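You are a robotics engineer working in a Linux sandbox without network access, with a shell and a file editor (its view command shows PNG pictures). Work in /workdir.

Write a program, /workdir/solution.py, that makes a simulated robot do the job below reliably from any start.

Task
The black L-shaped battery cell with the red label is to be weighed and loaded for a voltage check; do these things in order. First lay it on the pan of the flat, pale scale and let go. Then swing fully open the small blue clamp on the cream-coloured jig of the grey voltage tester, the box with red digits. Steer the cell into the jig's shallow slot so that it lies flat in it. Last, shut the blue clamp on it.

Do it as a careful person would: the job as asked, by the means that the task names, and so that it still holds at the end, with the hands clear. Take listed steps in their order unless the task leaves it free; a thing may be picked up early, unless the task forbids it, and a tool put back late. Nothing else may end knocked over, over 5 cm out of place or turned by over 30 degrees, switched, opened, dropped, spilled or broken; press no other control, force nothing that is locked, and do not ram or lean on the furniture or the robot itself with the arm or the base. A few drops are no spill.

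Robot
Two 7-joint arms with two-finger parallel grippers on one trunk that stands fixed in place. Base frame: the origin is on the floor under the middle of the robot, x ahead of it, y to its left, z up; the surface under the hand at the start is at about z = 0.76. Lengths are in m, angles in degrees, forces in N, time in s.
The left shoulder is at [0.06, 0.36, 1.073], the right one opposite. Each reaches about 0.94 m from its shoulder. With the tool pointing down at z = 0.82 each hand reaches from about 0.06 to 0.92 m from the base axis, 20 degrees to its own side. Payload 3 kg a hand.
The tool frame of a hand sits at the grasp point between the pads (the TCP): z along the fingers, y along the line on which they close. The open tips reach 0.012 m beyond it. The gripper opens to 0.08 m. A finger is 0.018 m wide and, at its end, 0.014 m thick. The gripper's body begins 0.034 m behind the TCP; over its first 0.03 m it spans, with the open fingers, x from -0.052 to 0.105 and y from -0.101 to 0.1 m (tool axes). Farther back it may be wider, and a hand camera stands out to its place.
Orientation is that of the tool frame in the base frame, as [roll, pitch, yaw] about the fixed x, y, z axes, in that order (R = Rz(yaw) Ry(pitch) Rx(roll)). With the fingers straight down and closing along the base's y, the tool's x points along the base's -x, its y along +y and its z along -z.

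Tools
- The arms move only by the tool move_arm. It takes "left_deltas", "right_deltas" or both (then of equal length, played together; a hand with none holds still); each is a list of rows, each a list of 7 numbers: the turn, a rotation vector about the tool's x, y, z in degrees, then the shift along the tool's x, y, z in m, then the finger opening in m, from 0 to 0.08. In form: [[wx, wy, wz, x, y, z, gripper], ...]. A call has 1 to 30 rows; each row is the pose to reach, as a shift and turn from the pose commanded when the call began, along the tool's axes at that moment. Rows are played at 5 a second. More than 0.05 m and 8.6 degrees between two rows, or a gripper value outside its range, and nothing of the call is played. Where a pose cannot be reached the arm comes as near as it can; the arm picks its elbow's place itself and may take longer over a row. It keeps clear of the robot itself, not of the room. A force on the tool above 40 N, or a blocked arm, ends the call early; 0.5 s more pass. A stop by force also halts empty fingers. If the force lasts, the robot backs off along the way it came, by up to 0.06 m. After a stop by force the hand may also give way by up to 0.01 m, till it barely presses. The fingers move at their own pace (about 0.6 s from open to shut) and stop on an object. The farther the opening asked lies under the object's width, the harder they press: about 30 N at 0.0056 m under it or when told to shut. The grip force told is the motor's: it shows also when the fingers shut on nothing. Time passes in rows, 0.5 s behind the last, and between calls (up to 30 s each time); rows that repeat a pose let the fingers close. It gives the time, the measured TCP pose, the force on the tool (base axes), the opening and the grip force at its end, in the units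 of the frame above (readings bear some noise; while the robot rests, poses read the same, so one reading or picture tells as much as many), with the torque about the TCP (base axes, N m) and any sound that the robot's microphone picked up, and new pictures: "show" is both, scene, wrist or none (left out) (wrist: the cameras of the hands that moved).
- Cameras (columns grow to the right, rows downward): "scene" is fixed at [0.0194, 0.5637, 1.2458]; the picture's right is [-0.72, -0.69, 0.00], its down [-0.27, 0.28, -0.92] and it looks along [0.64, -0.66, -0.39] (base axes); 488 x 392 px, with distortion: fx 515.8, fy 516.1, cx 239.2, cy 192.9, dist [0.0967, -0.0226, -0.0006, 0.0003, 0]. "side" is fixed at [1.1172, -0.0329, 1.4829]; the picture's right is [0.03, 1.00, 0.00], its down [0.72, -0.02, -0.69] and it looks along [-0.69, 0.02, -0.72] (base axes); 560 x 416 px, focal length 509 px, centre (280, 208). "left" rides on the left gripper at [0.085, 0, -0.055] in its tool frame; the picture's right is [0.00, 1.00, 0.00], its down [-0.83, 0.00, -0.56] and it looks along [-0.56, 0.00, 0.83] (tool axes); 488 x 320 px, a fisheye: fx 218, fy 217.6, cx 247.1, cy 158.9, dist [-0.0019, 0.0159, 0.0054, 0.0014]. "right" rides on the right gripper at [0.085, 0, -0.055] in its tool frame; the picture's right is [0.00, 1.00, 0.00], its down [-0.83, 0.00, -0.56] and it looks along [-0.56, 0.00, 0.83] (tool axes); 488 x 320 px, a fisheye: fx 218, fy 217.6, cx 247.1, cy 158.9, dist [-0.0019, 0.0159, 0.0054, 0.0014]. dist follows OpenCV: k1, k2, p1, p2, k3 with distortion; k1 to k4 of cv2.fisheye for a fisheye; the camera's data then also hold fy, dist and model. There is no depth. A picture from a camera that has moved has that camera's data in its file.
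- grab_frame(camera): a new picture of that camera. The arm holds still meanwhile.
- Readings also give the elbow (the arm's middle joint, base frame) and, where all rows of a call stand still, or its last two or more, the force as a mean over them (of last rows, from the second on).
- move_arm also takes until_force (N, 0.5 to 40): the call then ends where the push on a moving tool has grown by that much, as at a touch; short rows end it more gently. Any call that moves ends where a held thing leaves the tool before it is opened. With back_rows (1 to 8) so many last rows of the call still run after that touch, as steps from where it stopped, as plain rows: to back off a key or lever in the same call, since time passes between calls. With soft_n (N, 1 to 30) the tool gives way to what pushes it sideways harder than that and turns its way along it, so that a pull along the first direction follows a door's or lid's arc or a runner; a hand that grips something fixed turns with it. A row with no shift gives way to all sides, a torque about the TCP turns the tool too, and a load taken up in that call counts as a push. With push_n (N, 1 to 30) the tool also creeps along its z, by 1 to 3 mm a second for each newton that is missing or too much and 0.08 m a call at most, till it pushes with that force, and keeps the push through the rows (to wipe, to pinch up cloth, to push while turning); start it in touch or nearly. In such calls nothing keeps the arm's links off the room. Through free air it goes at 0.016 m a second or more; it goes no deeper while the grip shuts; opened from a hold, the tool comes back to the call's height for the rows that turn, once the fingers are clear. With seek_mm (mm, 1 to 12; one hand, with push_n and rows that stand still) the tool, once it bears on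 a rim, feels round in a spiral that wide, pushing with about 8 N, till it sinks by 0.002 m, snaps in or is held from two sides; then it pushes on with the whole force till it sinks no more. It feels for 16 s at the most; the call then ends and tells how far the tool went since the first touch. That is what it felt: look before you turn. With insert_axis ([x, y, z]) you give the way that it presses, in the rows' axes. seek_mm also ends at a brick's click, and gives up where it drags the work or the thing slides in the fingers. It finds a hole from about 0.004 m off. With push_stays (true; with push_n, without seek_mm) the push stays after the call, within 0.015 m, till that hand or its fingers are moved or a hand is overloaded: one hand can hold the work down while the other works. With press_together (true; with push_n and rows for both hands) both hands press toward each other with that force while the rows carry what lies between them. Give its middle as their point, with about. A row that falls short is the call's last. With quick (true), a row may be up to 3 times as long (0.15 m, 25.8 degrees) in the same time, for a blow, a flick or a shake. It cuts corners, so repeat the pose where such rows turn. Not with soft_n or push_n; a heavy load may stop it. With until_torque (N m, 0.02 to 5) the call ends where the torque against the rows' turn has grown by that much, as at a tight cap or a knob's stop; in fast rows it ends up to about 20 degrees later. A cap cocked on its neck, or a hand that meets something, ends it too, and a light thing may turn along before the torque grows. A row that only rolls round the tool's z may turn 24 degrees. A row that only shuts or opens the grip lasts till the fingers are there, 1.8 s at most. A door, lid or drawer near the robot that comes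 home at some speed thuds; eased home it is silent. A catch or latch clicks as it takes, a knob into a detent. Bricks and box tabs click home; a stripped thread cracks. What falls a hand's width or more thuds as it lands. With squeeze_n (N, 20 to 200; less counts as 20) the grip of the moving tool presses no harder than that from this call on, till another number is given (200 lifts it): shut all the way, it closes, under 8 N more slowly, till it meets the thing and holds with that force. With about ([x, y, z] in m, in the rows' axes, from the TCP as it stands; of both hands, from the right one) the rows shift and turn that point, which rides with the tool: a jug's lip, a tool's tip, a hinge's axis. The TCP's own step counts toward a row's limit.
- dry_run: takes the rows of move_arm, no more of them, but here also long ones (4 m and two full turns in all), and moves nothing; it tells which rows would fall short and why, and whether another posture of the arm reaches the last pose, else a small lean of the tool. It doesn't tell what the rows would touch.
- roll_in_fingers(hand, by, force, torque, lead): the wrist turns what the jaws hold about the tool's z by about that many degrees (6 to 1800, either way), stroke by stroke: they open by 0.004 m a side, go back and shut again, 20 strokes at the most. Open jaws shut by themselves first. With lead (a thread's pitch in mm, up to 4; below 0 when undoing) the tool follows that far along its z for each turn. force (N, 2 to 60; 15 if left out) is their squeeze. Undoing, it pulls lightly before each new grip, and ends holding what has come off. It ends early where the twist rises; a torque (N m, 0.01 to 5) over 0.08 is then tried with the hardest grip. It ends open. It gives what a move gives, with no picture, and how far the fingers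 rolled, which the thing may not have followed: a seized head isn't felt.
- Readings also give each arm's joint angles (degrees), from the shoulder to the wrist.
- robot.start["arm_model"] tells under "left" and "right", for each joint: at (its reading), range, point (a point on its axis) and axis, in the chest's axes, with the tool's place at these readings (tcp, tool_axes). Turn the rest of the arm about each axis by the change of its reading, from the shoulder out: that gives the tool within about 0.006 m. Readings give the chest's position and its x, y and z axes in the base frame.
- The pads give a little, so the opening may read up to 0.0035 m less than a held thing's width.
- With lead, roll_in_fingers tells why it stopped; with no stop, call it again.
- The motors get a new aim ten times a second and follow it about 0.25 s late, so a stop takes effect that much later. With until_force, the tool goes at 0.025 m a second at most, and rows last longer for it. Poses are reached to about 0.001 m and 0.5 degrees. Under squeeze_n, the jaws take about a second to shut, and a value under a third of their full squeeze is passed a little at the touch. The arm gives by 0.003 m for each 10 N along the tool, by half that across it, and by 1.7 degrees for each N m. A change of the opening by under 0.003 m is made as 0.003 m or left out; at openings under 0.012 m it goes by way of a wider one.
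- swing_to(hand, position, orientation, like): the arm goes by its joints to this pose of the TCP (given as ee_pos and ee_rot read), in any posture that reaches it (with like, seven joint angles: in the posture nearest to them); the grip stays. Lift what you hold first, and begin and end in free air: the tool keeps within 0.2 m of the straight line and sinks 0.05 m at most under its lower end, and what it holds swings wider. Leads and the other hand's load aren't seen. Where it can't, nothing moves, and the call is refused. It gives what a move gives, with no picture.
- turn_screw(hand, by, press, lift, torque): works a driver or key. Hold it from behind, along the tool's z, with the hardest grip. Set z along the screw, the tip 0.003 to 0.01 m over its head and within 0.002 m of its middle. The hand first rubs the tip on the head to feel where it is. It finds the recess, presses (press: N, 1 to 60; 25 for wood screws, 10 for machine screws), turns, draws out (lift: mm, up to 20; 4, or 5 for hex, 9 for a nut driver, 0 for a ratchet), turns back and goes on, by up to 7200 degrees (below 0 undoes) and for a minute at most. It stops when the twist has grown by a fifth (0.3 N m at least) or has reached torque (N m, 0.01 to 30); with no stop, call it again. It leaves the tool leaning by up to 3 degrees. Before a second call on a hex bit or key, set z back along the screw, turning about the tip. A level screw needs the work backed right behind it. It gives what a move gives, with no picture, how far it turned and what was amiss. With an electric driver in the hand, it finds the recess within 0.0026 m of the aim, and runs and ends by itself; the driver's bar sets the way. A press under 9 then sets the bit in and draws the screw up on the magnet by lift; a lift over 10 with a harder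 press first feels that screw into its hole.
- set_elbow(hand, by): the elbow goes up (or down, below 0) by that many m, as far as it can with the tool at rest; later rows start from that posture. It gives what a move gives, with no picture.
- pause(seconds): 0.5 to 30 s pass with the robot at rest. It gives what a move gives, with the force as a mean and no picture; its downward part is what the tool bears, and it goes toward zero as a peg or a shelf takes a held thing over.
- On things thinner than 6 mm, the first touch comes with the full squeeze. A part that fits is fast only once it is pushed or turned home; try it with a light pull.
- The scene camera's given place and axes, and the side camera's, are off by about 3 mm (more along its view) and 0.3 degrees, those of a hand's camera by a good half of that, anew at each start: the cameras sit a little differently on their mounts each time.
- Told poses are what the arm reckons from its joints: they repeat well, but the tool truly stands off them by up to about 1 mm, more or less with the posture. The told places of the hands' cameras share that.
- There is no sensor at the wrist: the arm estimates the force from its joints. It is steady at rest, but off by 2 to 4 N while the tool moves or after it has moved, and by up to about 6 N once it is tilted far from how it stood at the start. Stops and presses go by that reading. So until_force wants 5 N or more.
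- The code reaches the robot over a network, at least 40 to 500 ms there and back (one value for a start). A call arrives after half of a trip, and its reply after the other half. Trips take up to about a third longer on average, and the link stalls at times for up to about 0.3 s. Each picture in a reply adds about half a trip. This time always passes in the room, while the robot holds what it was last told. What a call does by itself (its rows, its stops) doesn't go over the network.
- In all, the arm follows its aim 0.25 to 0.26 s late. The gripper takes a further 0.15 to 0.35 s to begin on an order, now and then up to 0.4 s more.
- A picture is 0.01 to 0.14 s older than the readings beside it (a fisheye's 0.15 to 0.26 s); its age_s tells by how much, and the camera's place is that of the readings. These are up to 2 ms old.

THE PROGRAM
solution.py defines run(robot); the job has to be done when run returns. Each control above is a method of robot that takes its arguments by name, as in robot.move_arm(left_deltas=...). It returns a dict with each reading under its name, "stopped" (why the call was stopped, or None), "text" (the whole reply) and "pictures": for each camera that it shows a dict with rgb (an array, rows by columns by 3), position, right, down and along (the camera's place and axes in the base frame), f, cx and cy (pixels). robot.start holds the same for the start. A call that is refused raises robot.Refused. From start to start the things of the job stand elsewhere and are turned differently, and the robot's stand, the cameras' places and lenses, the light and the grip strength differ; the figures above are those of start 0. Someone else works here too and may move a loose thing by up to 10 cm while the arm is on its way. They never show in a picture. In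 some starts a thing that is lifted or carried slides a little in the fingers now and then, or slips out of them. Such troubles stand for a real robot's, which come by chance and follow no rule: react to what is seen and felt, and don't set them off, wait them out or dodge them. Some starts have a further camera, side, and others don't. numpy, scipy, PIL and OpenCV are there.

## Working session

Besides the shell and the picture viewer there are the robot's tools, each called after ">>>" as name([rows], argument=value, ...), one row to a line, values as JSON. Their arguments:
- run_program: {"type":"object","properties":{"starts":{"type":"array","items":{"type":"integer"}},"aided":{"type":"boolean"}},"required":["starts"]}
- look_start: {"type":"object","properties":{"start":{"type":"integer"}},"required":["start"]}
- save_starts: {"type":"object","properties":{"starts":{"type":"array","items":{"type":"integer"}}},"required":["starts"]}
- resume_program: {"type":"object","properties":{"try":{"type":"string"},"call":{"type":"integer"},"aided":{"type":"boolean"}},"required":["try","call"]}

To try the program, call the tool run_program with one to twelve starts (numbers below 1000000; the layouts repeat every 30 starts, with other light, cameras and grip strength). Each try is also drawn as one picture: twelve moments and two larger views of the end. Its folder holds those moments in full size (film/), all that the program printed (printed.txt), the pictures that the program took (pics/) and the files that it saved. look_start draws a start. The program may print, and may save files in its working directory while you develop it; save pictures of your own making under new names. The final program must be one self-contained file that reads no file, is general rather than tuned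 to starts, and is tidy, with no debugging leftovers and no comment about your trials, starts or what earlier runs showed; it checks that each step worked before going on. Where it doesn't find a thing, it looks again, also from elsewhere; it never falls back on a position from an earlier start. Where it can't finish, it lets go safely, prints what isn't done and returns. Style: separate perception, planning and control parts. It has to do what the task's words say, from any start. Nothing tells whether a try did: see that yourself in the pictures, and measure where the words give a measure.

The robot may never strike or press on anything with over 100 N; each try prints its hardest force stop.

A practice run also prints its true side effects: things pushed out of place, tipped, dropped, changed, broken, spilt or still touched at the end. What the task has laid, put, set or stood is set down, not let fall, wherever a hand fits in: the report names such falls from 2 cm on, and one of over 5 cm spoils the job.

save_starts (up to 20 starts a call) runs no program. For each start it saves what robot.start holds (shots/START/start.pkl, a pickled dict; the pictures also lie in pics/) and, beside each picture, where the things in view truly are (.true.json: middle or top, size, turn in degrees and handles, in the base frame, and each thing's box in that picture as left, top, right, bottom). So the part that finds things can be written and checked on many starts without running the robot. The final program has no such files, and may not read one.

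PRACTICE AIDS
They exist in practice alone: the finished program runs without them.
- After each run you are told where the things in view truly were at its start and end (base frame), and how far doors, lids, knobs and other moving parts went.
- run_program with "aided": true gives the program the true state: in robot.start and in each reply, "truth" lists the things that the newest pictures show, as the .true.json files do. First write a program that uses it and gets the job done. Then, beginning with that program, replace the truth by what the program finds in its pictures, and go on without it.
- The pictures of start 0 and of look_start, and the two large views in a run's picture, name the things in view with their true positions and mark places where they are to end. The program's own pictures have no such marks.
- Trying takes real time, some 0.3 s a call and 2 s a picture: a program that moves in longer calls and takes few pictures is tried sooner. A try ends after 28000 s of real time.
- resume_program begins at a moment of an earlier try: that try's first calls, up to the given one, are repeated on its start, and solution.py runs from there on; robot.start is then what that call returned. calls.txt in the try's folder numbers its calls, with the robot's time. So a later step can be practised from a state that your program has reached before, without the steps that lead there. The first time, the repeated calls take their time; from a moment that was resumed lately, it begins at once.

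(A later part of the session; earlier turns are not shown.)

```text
truly, at the start (base frame, m): red-flagged battery cell middle [0.514, 0.266, 0.762], turned -125.0 degrees; small steel-top scale pan top [0.718, 0.225, 0.778], turned -90.0 degrees; blue tester clamp middle [0.698, -0.161, 0.796], turned to -0.0 degrees (shut 0.0, open 62.0); tester jig top [0.65, -0.13, 0.778], turned -90.0 degrees; gauge zero key middle [0.619, 0.05, 0.921], slid to -0.0 (shut 0.0, open 0.002); orange gauge lifter middle [0.638, 0.075, 0.828], slid to -0.0 (shut 0.0, open 0.02); small steel-top scale tare button middle [0.614, 0.17, 0.779], slid to -0.0 (shut 0.0, open 0.002); cell tabs middle [0.527, 0.219, 0.762], turned to -0.0 degrees (shut 0.0, open 20.0); thickness gauge middle [0.675, 0.05, 0.855], turned -90.0 degrees; small steel-top scale middle [0.7, 0.225, 0.769], turned -90.0 degrees; battery cell middle [0.524, -0.523, 0.862], turned -89.0 degrees; cell tabs middle [0.562, -0.553, 0.863], turned to 17.4 degrees (shut 0.0, open 20.0); tester power switch middle [0.737, -0.078, 0.801], turned to 22.0 degrees (shut -22.0, open 22.0); battery cell middle [0.666, -0.514, 0.767], turned -88.0 degrees; red air valve middle [0.944, -0.18, 0.953], turned to 0.0 degrees (shut 0.0, open 90.0); cell tabs middle [0.463, -0.555, 0.863], turned to 17.4 degrees (shut 0.0, open 20.0)
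truly, at the end (base frame, m): red-flagged battery cell middle [0.65, -0.13, 0.78], turned -90.0 degrees; small steel-top scale pan top [0.718, 0.225, 0.778], turned -90.0 degrees; blue tester clamp middle [0.698, -0.161, 0.796], turned to 0.8 degrees (shut 0.0, open 62.0); tester jig top [0.65, -0.13, 0.778], turned -90.0 degrees; battery cell middle [0.33, -0.651, 0.862], turned -89.0 degrees; cell tabs middle [0.368, -0.681, 0.863], turned to 12.7 degrees (shut 0.0, open 20.0); cell tabs middle [0.364, -0.557, 0.863], turned to 17.4 degrees (shut 0.0, open 20.0); cell tray middle [0.426, -0.587, 0.861], turned -89.0 degrees; battery cell middle [0.327, -0.527, 0.862], turned -88.0 degrees; cell tray middle [0.426, -0.587, 0.852], turned -89.0 degrees; battery cell middle [0.425, -0.525, 0.862], turned -88.0 degrees; cell tabs middle [0.463, -0.555, 0.863], turned to 17.4 degrees (shut 0.0, open 20.0); cell tray middle [0.426, -0.587, 0.842], turned -89.0 degrees; cell tray middle [0.426, -0.587, 0.833], turned -89.0 degrees; cell tray middle [0.426, -0.587, 0.823], turned -89.0 degrees; battery cell middle [0.527, -0.647, 0.862], turned -89.0 degrees
truly, parts that move: blue tester clamp turns from 0 (shut) to 62 (open) degrees: -0 at the start, -0 to 62 on the way, 0.8 at the end; gauge zero key slides from 0 (shut) to 2 (open) mm: -0 at the start, -0 to -0 on the way, -0 at the end; orange gauge lifter slides from 0 (shut) to 20 (open) mm: -0 at the start, -0 to -0 on the way, -0 at the end; small steel-top scale tare button slides from 0 (shut) to 2 (open) mm: -0 at the start, -0 to -0 on the way, -0 at the end; cell tabs turns from 0 (shut) to 20 (open) degrees: -0 at the start, -0 to -0 on the way, -0 at the end; cell tabs turns from 0 (shut) to 20 (open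) degrees: 17.4 at the start, 17.4 to 17.4 on the way, 17.4 at the end; tester power switch turns from -22 (shut) to 22 (open) degrees: 22 at the start, 22 to 22 on the way, 22 at the end; red air valve turns from 0 (shut) to 90 (open) degrees: 0 at the start, 0 to 0 on the way, 0 at the end
Done: find the cell, the scale and the jig
Done: lay the cell on the scale
Done: open the clamp
Done: lay the cell in the slot
Done: shut the clamp on the cell

start 56: the program ran to its end; ended at 256 s after 128 calls; force stops 0; side effects: none; picture: runs/023_start56/film.png
truly, at the start (base frame, m): red-flagged battery cell middle [0.429, -0.064, 0.762], turned -45.0 degrees; small steel-top scale pan top [0.718, 0.225, 0.778], turned -90.0 degrees; blue tester clamp middle [0.698, -0.161, 0.796], turned to -0.0 degrees (shut 0.0, open 62.0); tester jig top [0.65, -0.13, 0.778], turned -90.0 degrees; gauge zero key middle [0.62, 0.05, 0.921], slid to -0.0 (shut 0.0, open 0.002); orange gauge lifter middle [0.638, 0.075, 0.828], slid to -0.0 (shut 0.0, open 0.02); small steel-top scale tare button middle [0.614, 0.17, 0.779], slid to -0.0 (shut 0.0, open 0.002); small steel-top scale middle [0.7, 0.225, 0.769], turned -90.0 degrees; thickness gauge middle [0.675, 0.05, 0.855], turned -90.0 degrees; battery cell middle [0.425, -0.525, 0.862], turned -88.0 degrees; battery cell middle [0.524, -0.523, 0.862], turned -89.0 degrees; cell tabs middle [0.463, -0.555, 0.863], turned to 17.4 degrees (shut 0.0, open 20.0); battery cell middle [0.326, -0.528, 0.862], turned -89.0 degrees; cell tabs middle [0.364, -0.557, 0.863], turned to 17.4 degrees (shut 0.0, open 20.0); cell tabs middle [0.562, -0.553, 0.863], turned to 17.4 degrees (shut 0.0, open 20.0);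 cell tray middle [0.426, -0.587, 0.861], turned -89.0 degrees
truly, at the end (base frame, m): red-flagged battery cell middle [0.651, -0.13, 0.78], turned -90.0 degrees; small steel-top scale pan top [0.718, 0.225, 0.778], turned -90.0 degrees; blue tester clamp middle [0.698, -0.161, 0.796], turned to 0.8 degrees (shut 0.0, open 62.0); tester jig top [0.65, -0.13, 0.778], turned -90.0 degrees; battery cell middle [0.329, -0.651, 0.862], turned -89.0 degrees; cell tabs middle [0.364, -0.557, 0.863], turned to 17.4 degrees (shut 0.0, open 20.0); cell tabs middle [0.367, -0.681, 0.863], turned to 12.7 degrees (shut 0.0, open 20.0); cell tray middle [0.426, -0.587, 0.861], turned -89.0 degrees; battery cell middle [0.326, -0.528, 0.862], turned -89.0 degrees; cell tray middle [0.426, -0.587, 0.852], turned -89.0 degrees; battery cell middle [0.425, -0.525, 0.862], turned -88.0 degrees; cell tabs middle [0.463, -0.555, 0.863], turned to 17.4 degrees (shut 0.0, open 20.0); cell tray middle [0.426, -0.587, 0.842], turned -89.0 degrees; cell tray middle [0.426, -0.587, 0.833], turned -89.0 degrees; cell tray middle [0.426, -0.587, 0.823], turned -89.0 degrees; battery cell middle [0.527, -0.647, 0.862], turned -89.0 degrees
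truly, parts that move: blue tester clamp turns from 0 (shut) to 62 (open) degrees: -0 at the start, -0 to 62 on the way, 0.8 at the end; gauge zero key slides from 0 (shut) to 2 (open) mm: -0 at the start, -0 to -0 on the way, -0 at the end; orange gauge lifter slides from 0 (shut) to 20 (open) mm: -0 at the start, -0 to -0 on the way, -0 at the end; small steel-top scale tare button slides from 0 (shut) to 2 (open) mm: -0 at the start, -0 to -0 on the way, -0 at the end; cell tabs turns from 0 (shut) to 20 (open) degrees: 17.4 at the start, 17.4 to 17.4 on the way, 17.4 at the end; cell tabs turns from 0 (shut) to 20 (open) degrees: 17.4 at the start, 17.4 to 17.4 on the way, 17.4 at the end; cell tabs turns from 0 (shut) to 20 (open) degrees: 17.4 at the start, 17.4 to 17.4 on the way, 17.4 at the end; cell tabs turns from 0 (shut) to 20 (open) degrees: -0 at the start, -0 to -0 on the way, -0 at the end
Done: find the cell, the scale and the jig
Done: lay the cell on the scale
Done: open the clamp
Done: lay the cell in the slot
Done: shut the clamp on the cell

start 57: the program ran to its end; ended at 222 s after 108 calls; force stops 0; side effects: none; picture: runs/023_start57/film.png
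truly, at the start (base frame, m): red-flagged battery cell middle [0.424, -0.147, 0.762], turned -74.0 degrees; small steel-top scale pan top [0.718, 0.225, 0.778], turned -90.0 degrees; blue tester clamp middle [0.698, -0.161, 0.796], turned to -0.0 degrees (shut 0.0, open 62.0); tester jig top [0.65, -0.13, 0.778], turned -90.0 degrees; gauge zero key middle [0.619, 0.05, 0.921], slid to -0.0 (shut 0.0, open 0.002); orange gauge lifter middle [0.638, 0.075, 0.828], slid to -0.0 (shut 0.0, open 0.02); small steel-top scale tare button middle [0.614, 0.17, 0.779], slid to -0.0 (shut 0.0, open 0.002); thickness gauge middle [0.675, 0.05, 0.855], turned -90.0 degrees; battery cell middle [0.524, -0.523, 0.862], turned -89.0 degrees; small steel-top scale middle [0.7, 0.225, 0.769], turned -90.0 degrees; cell tabs middle [0.562, -0.553, 0.863], turned to 17.4 degrees (shut 0.0, open 20.0); cell tabs middle [0.463, -0.555, 0.863], turned to 17.4 degrees (shut 0.0, open 20.0); battery cell middle [0.425, -0.525, 0.862], turned -88.0 degrees; cell tabs middle [0.468, -0.166, 0.762], turned to -0.0 degrees (shut 0.0, open 20.0); cell tray middle [0.426, -0.587, 0.861], turned -89.0 degrees; cell tray middle [0.426, -0.587, 0.852], turned -89.0 degrees
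truly, at the end (base frame, m): red-flagged battery cell middle [0.649, -0.13, 0.78], turned -90.0 degrees; small steel-top scale pan top [0.718, 0.225, 0.778], turned -90.0 degrees; blue tester clamp middle [0.698, -0.161, 0.796], turned to 0.8 degrees (shut 0.0, open 62.0); tester jig top [0.65, -0.13, 0.778], turned -90.0 degrees; battery cell middle [0.33, -0.651, 0.862], turned -89.0 degrees; cell tabs middle [0.364, -0.557, 0.863], turned to 17.4 degrees (shut 0.0, open 20.0); cell tabs middle [0.368, -0.681, 0.863], turned to 12.7 degrees (shut 0.0, open 20.0); cell tray middle [0.426, -0.587, 0.861], turned -89.0 degrees; battery cell middle [0.327, -0.527, 0.862], turned -88.0 degrees; cell tray middle [0.426, -0.587, 0.852], turned -89.0 degrees; battery cell middle [0.425, -0.525, 0.862], turned -88.0 degrees; cell tabs middle [0.463, -0.555, 0.863], turned to 17.4 degrees (shut 0.0, open 20.0); cell tray middle [0.426, -0.587, 0.842], turned -89.0 degrees; cell tray middle [0.426, -0.587, 0.833], turned -89.0 degrees; cell tray middle [0.426, -0.587, 0.823], turned -89.0 degrees; battery cell middle [0.527, -0.647, 0.862], turned -89.0 degrees
truly, parts that move: blue tester clamp turns from 0 (shut) to 62 (open) degrees: -0 at the start, -0 to 62 on the way, 0.8 at the end; gauge zero key slides from 0 (shut) to 2 (open) mm: -0 at the start, -0 to -0 on the way, -0 at the end; orange gauge lifter slides from 0 (shut) to 20 (open) mm: -0 at the start, -0 to -0 on the way, -0 at the end; small steel-top scale tare button slides from 0 (shut) to 2 (open) mm: -0 at the start, -0 to -0 on the way, -0 at the end; cell tabs turns from 0 (shut) to 20 (open) degrees: 17.4 at the start, 17.4 to 17.4 on the way, 17.4 at the end; cell tabs turns from 0 (shut) to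 20 (open) degrees: 17.4 at the start, 17.4 to 17.4 on the way, 17.4 at the end; cell tabs turns from 0 (shut) to 20 (open) degrees: -0 at the start, -0 to -0 on the way, -0 at the end; cell tabs turns from 0 (shut) to 20 (open) degrees: 17.4 at the start, 17.4 to 17.4 on the way, 17.4 at the end
Done: find the cell, the scale and the jig
Done: lay the cell on the scale
Done: open the clamp
Done: lay the cell in the slot
Done: shut the clamp on the cell
```

```bash
cd /workdir; python3 dev/summ.py runs/023_* | sed 's/ swing//g' | cut -c1-420
```

```text
023_start38 SURVEY g0 pick+ low0.65 pan+ cl0.0 cl62.0 g0 pick+ line2 low0.19 slot+ cl62.0 <['heard: click']> cl0.0
023_start45 SURVEY g0 pick+ low0.61 pan+ cl0.0 cl61.0 g0 pick+ line2 low0.35 slot+ cl61.0 <['heard: click']> cl0.0
023_start46 SURVEY g0 pick+ low0.52 pan+ cl2.0 cl61.0 g0 pick+ line5 low0.61 slot+ cl62.0 <['heard: click']> cl0.0
023_start47 SURVEY g1 pick+ aside low0.26 g0 pick- g0 pick+ low0.90 pan+ cl-1.0 cl62.0 g0 pick+ line2 low0.98 slot+ cl61.0 <['heard: click']> cl-1.0
023_start49 SURVEY g0 pick+ low0.89 pan+ cl-1.0 cl62.0 g0 pick- gR1 pick+ aside low0.34 g0 pick+ line4 low0.98 slot+ cl62.0 <['heard: click']> cl0.0
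023_start50 SURVEY g0 pick+ low0.46 pan+ cl1.0 cl62.0 g0 pick+ SLIP giveback refind g0 pick+ SLIP giveback refind g0 pick+ line2 low0.78 slot+ cl62.0 <['heard: click']> cl0.0
023_start51 SURVEY g0 pick+ low0.34 pan+ cl-1.0 cl62.0 g0 pick+ SLIP giveback refind g0 pick+ SLIP giveback refind g0 pick+ SLIP giveback refind g0 pick+ line6 low0.66 slot+ cl61.0 cl-1.0
023_start52 SURVEY g0 pick- g0 pick+ low0.62 pan+ cl1.0 cl62.0 g0 pick+ line4 low0.88 slot- g0 pick+ line2 low0.68 slot+ cl62.0 <['heard: click']> cl-1.0
023_start54 SURVEY g0 pick- g0 pick+ low0.62 pan+ cl0.0 cl62.0 g0 pick+ line2 low0.29 slot- g0 pick+ line3 low0.44 slot- g0 pick+ line4 low1.13 slot+ cl62.0 <['heard: click']> cl0.0
023_start55 SURVEY g2 pick+ aside low0.09 g0 pick+ low0.73 pan+ cl2.0 cl62.0 g0 pick- g2 pick+ aside low-0.0 g0 pick+ line2 low0.89 slot+ cl61.0 <['heard: click']> cl0.0
023_start56 SURVEY g0 pick+ SLIP giveback refind g0 pick+ low0.60 pan+ cl1.0 cl62.0 g0 pick+ line2 low0.52 slot+ cl61.0 <['heard: click']> cl1.0
023_start57 SURVEY g0 pick+ low7.30 pan+ cl1.0 cl62.0 g0 pick+ line2 low0.68 slot+ cl61.0 <['heard: click']> cl0.0
```

```bash
cd /workdir; for s in 52 54; do echo $s; grep -B3 "lies_in_slot" runs/023_start$s/log.txt | grep -v "^--" | cut -c1-150; done; echo 57; grep -B8 -A7 "lower.*7\.30" runs/023_start57/log.txt | cut -c1-230; echo 49; awk '/> try_loading/{f=1} f{print; n++} n>24{exit}' runs/023_start49/log.txt | cut -c1-170
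```

```text
52
   #93 look left v21 [637.3 -170.4 860.7 y-90.1 t0.4]
< track seated [649.3 -179.5 778.5 y-89.9 t0.0] -> [648.5 -178.8 779.6 y-90.0 t0.5] (0.1s)
< track jig [649.3 -179.5 778.5 y0.1 t0.0] -> [648.7 -182.1 777.8 y-0.2 t0.8] (0.7s)
< lies_in_slot [648.5 -178.8 779.6 y-90.0 t0.5] [648.7 -182.1 777.8 y-0.2 t0.8] -> False (0.0s)
   #111 look left v28 [637.5 -171.2 860.3 y-90.1 t0.3]
< track seated [649.2 -179.6 778.4 y-89.9 t0.0] -> [649.4 -179.1 779.4 y-90.1 t0.3] (0.2s)
< track jig [649.2 -179.6 778.4 y0.1 t0.0] -> [649.1 -179.5 778.7 y0.1 t0.1] (0.7s)
< lies_in_slot [649.4 -179.1 779.4 y-90.1 t0.3] [649.1 -179.5 778.7 y0.1 t0.1] -> True (0.0s)
54
   #90 look left v19 [637.0 -170.3 860.8 y-90.0 t0.4]
< track seated [650.6 -179.5 778.4 y-89.8 t0.0] -> [650.9 -179.1 779.1 y-90.3 t0.6] (0.1s)
< track jig [650.6 -179.5 778.4 y0.2 t0.0] -> [650.2 -181.7 777.4 y-0.2 t1.1] (0.7s)
< lies_in_slot [650.9 -179.1 779.1 y-90.3 t0.6] [650.2 -181.7 777.4 y-0.2 t1.1] -> False (0.0s)
   #110 look left v27 [637.5 -170.4 860.8 y-89.2 t0.3]
< track seated [650.6 -179.7 778.3 y-89.8 t0.0] -> [650.6 -178.5 779.3 y-89.7 t0.5] (0.1s)
< track jig [650.6 -179.7 778.3 y0.2 t0.0] -> [650.2 -181.7 777.4 y-0.2 t1.1] (0.7s)
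< lies_in_slot [650.6 -178.5 779.3 y-89.7 t0.5] [650.2 -181.7 777.4 y-0.2 t1.1] -> False (0.0s)
   #132 look left v36 [636.6 -170.0 860.6 y-89.6 t0.7]
< track seated [650.7 -179.7 778.3 y-89.9 t0.0] -> [650.8 -179.0 778.9 y-89.8 t0.6] (0.1s)
< track jig [650.7 -179.7 778.3 y0.1 t0.0] -> [650.7 -179.1 778.6 y-0.0 t0.3] (0.8s)
< lies_in_slot [650.8 -179.0 778.9 y-89.8 t0.6] [650.7 -179.1 778.6 y-0.0 t0.3] -> True (0.0s)
57
   #30 t73.7 l n4 g0.0  [458.  139.4 803.8] [179.7  -0.1  89.7] F [-1.7  0.4 -0.8] op 0.035 23.7 q [ 14  18  13 145 -13  18 -52]  
   #31 t75.2 l n4 g0.0  [497.1 231.8 803.3] [180.    0.2  90. ] F [-0.1 -2.  -2.1] op 0.035 23.6 q [  2  18  12 145 -11  18 -66]  
   #32 t77.2 l n7 g0.0  [705.7 232.8 804.5] [179.7   0.1  89.9] F [-2.4 -0.7 -2.8] op 0.035 24.5 q [  3  41   9 102 -10  38 -73]  
   #33 look left v7 [705.7 232.7 803.9 y-90.1 t0.3]
< track held [718.1 223.0 791.9 y-90.0 t0.2] -> [718.1 223.0 791.9 y-90.0 t0.2] (0.3s)
< track_held_cell [9.4 12.1 -12.3 y0.1 t0.1] -> [718.1 223.0 791.9 y-90.0 t0.2] (1.1s)
< track scale [699.8 223.1 778.2 y-0.1 t0.0] -> [699.4 224.7 778.1 y-0.4 t0.1] (0.7s)
   #34 t81.6 l n15 g0.0 {'until_force': 6} [705.9 233.  797.4] [179.7   0.1  89.4] F [-2.   1.2 -1.8] op 0.035 24.3 q [  3  41   9 101 -10  38 -73] row 5 (left hand): F changed by as much as w 
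< lower [717.4 224.6 778.1 y-90.4 t0.0] -> 7.307233273398328 (0.0s)
   #35 t83.5 l n5 g0.046  [705.9 232.9 797.4] [179.7   0.1  89.4] F [-2.2  1.1 -1.4] op 0.0459 0.0 q [  3  41   9 101 -10  38 -73]  
   #36 t85.0 l n4 g0.046  [706.2 233.3 867.2] [-180.    -0.2   89.4] F [-2.   1.3 -1.6] op 0.0459 0.0 q [  2  34  10 102  -9  45 -74]  
   #37 look left v8 [706.2 233.3 867.2 y-90.6 t0.2]
< track_lying_cell [717.4 224.6 778.1 y-90.4 t0.0] -> [717.3 223.0 778.3 y-90.6 t0.0] (0.8s)
< track scale [699.4 224.7 778.1 y-0.4 t0.0] -> [699.2 224.1 777.9 y0.1 t0.0] (0.2s)
< lies_on_pan [717.3 223.0 778.3 y-90.6 t0.0] [699.2 224.1 777.9 y0.1 t0.0] -> True (0.0s)
< try_weighing -> True (5.9s)
49
> try_loading
> pick
< choose_grip [666.4 174.3 778.0 y-90.7 t0.0] -> 0
   #57 t144.2 l n5 g0.046  [653.4 183.4 869.7] [-180.    -0.1   89.5] F [-1.1 -0.6  1.2] op 0.0461 0.0 q [ 12  28   4 112  -3  40 -72]  
   #58 look left v11 [653.4 183.4 869.8 y-90.5 t0.1]
< track_lying_cell [666.4 174.3 778.0 y-90.7 t0.0] -> [666.3 174.4 777.9 y-90.8 t0.0] (0.8s)
   #59 t147.8 l n3 g0.046  [654.3 183.9 815.3] [179.8   0.1  89. ] F [ 0.4 -1.5  0.9] op 0.0461 0.0 q [ 12  34   4 111  -4  35 -72]  
   #60 look left v12 [654.3 183.7 815.4 y-91.0 t0.2]
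< track_lying_cell [666.3 174.4 777.9 y-90.8 t0.0] -> [605.2 180.4 778.2 y-86.4 t0.0] (0.8s)
< pick -> False (1.7s)
> pick
< choose_grip [605.2 180.4 778.2 y-86.4 t0.0] -> R1
   #61 t152.0 l n6 g0.08  [ 654.7  184.4 1000.9] [179.7   0.1  89. ] F [ 0.1 -0.4  0.1] op 0.08 0.0 q [ 11  16   6 108  -2  56 -73]  
   #62 t155.9 l n15 g0.08  [ 359.   619.2 1099.3] [-179.7   -0.4 -179.8] F [-0.8 -0.2  1.1] op 0.08 0.0 q [-22 -29 -17 142  -9  67 -33]  
   #63 t157.2 l n2 g0.08  [ 360.6  619.9 1100.3] [-180.     0.2 -179.8] F [-1.2 -0.1  0.7] op 0.08 0.1 q [-22 -29 -17 142  -9  66 -33]  
   #64 t162.8 r n23 g0.046  [ 592.2  189.1 1000.3] [180.    0.1 -86.5] F [-0.5 -0.3 -1.2] op 0.0447 0.1 q [ 26  51  36  59 -28  77 -37]  
   #65 t164.3 r n3 g0.046  [ 591.1  189.  1059.8] [180.    0.1 -86.6] F [ 1.2  0.2 -1.2] op 0.0447 0.0 q [ 28  50  36  50 -27  86 -38]  
   #66 t166.4 r SWING [ 46.  41.   0.  50.   0.  86. -47.] [ 590.6  189.3 1060. ] q [ 45  46   2  52  -1  83 -47] 
   #67 t168.5 r n6 g0.046  [592.7 188.7 869.9] [180.    0.1 -86.6] F [ 1.1 -1.1 -0.9] op 0.0447 0.0 q [ 44  53   2  67  -2  60 -47]  
   #68 look right v13 [592.6 188.7 869.9 y93.4 t0.1]
< track_lying_cell [605.2 180.4 778.2 y-86.4 t0.0] -> [603.8 181.6 778.2 y-86.3 t0.0] (0.7s)
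   #69 t172.0 r n3 g0.046  [590.7 190.7 816.3] [-179.9    0.2  -86.1] F [ 1.1 -0.5 -0.3] op 0.0447 0.1 q [ 44  58   3  66  -3  56 -47]  
   #70 look right v14 [590.7 190.6 816.5 y93.9 t0.2]
< track_lying_cell [603.8 181.6 778.2 y-86.3 t0.0] -> [603.7 181.6 778.3 y-86.2 t0.0] (0.6s)
   #71 t175.2 r n2 g0.046  [590.4 190.  813.9] [179.8  -0.3 -86.1] F [ 0.6  0.  -1. ] op 0.0447 0.0 q [ 44  59   3  65  -3  56 -47]  
```

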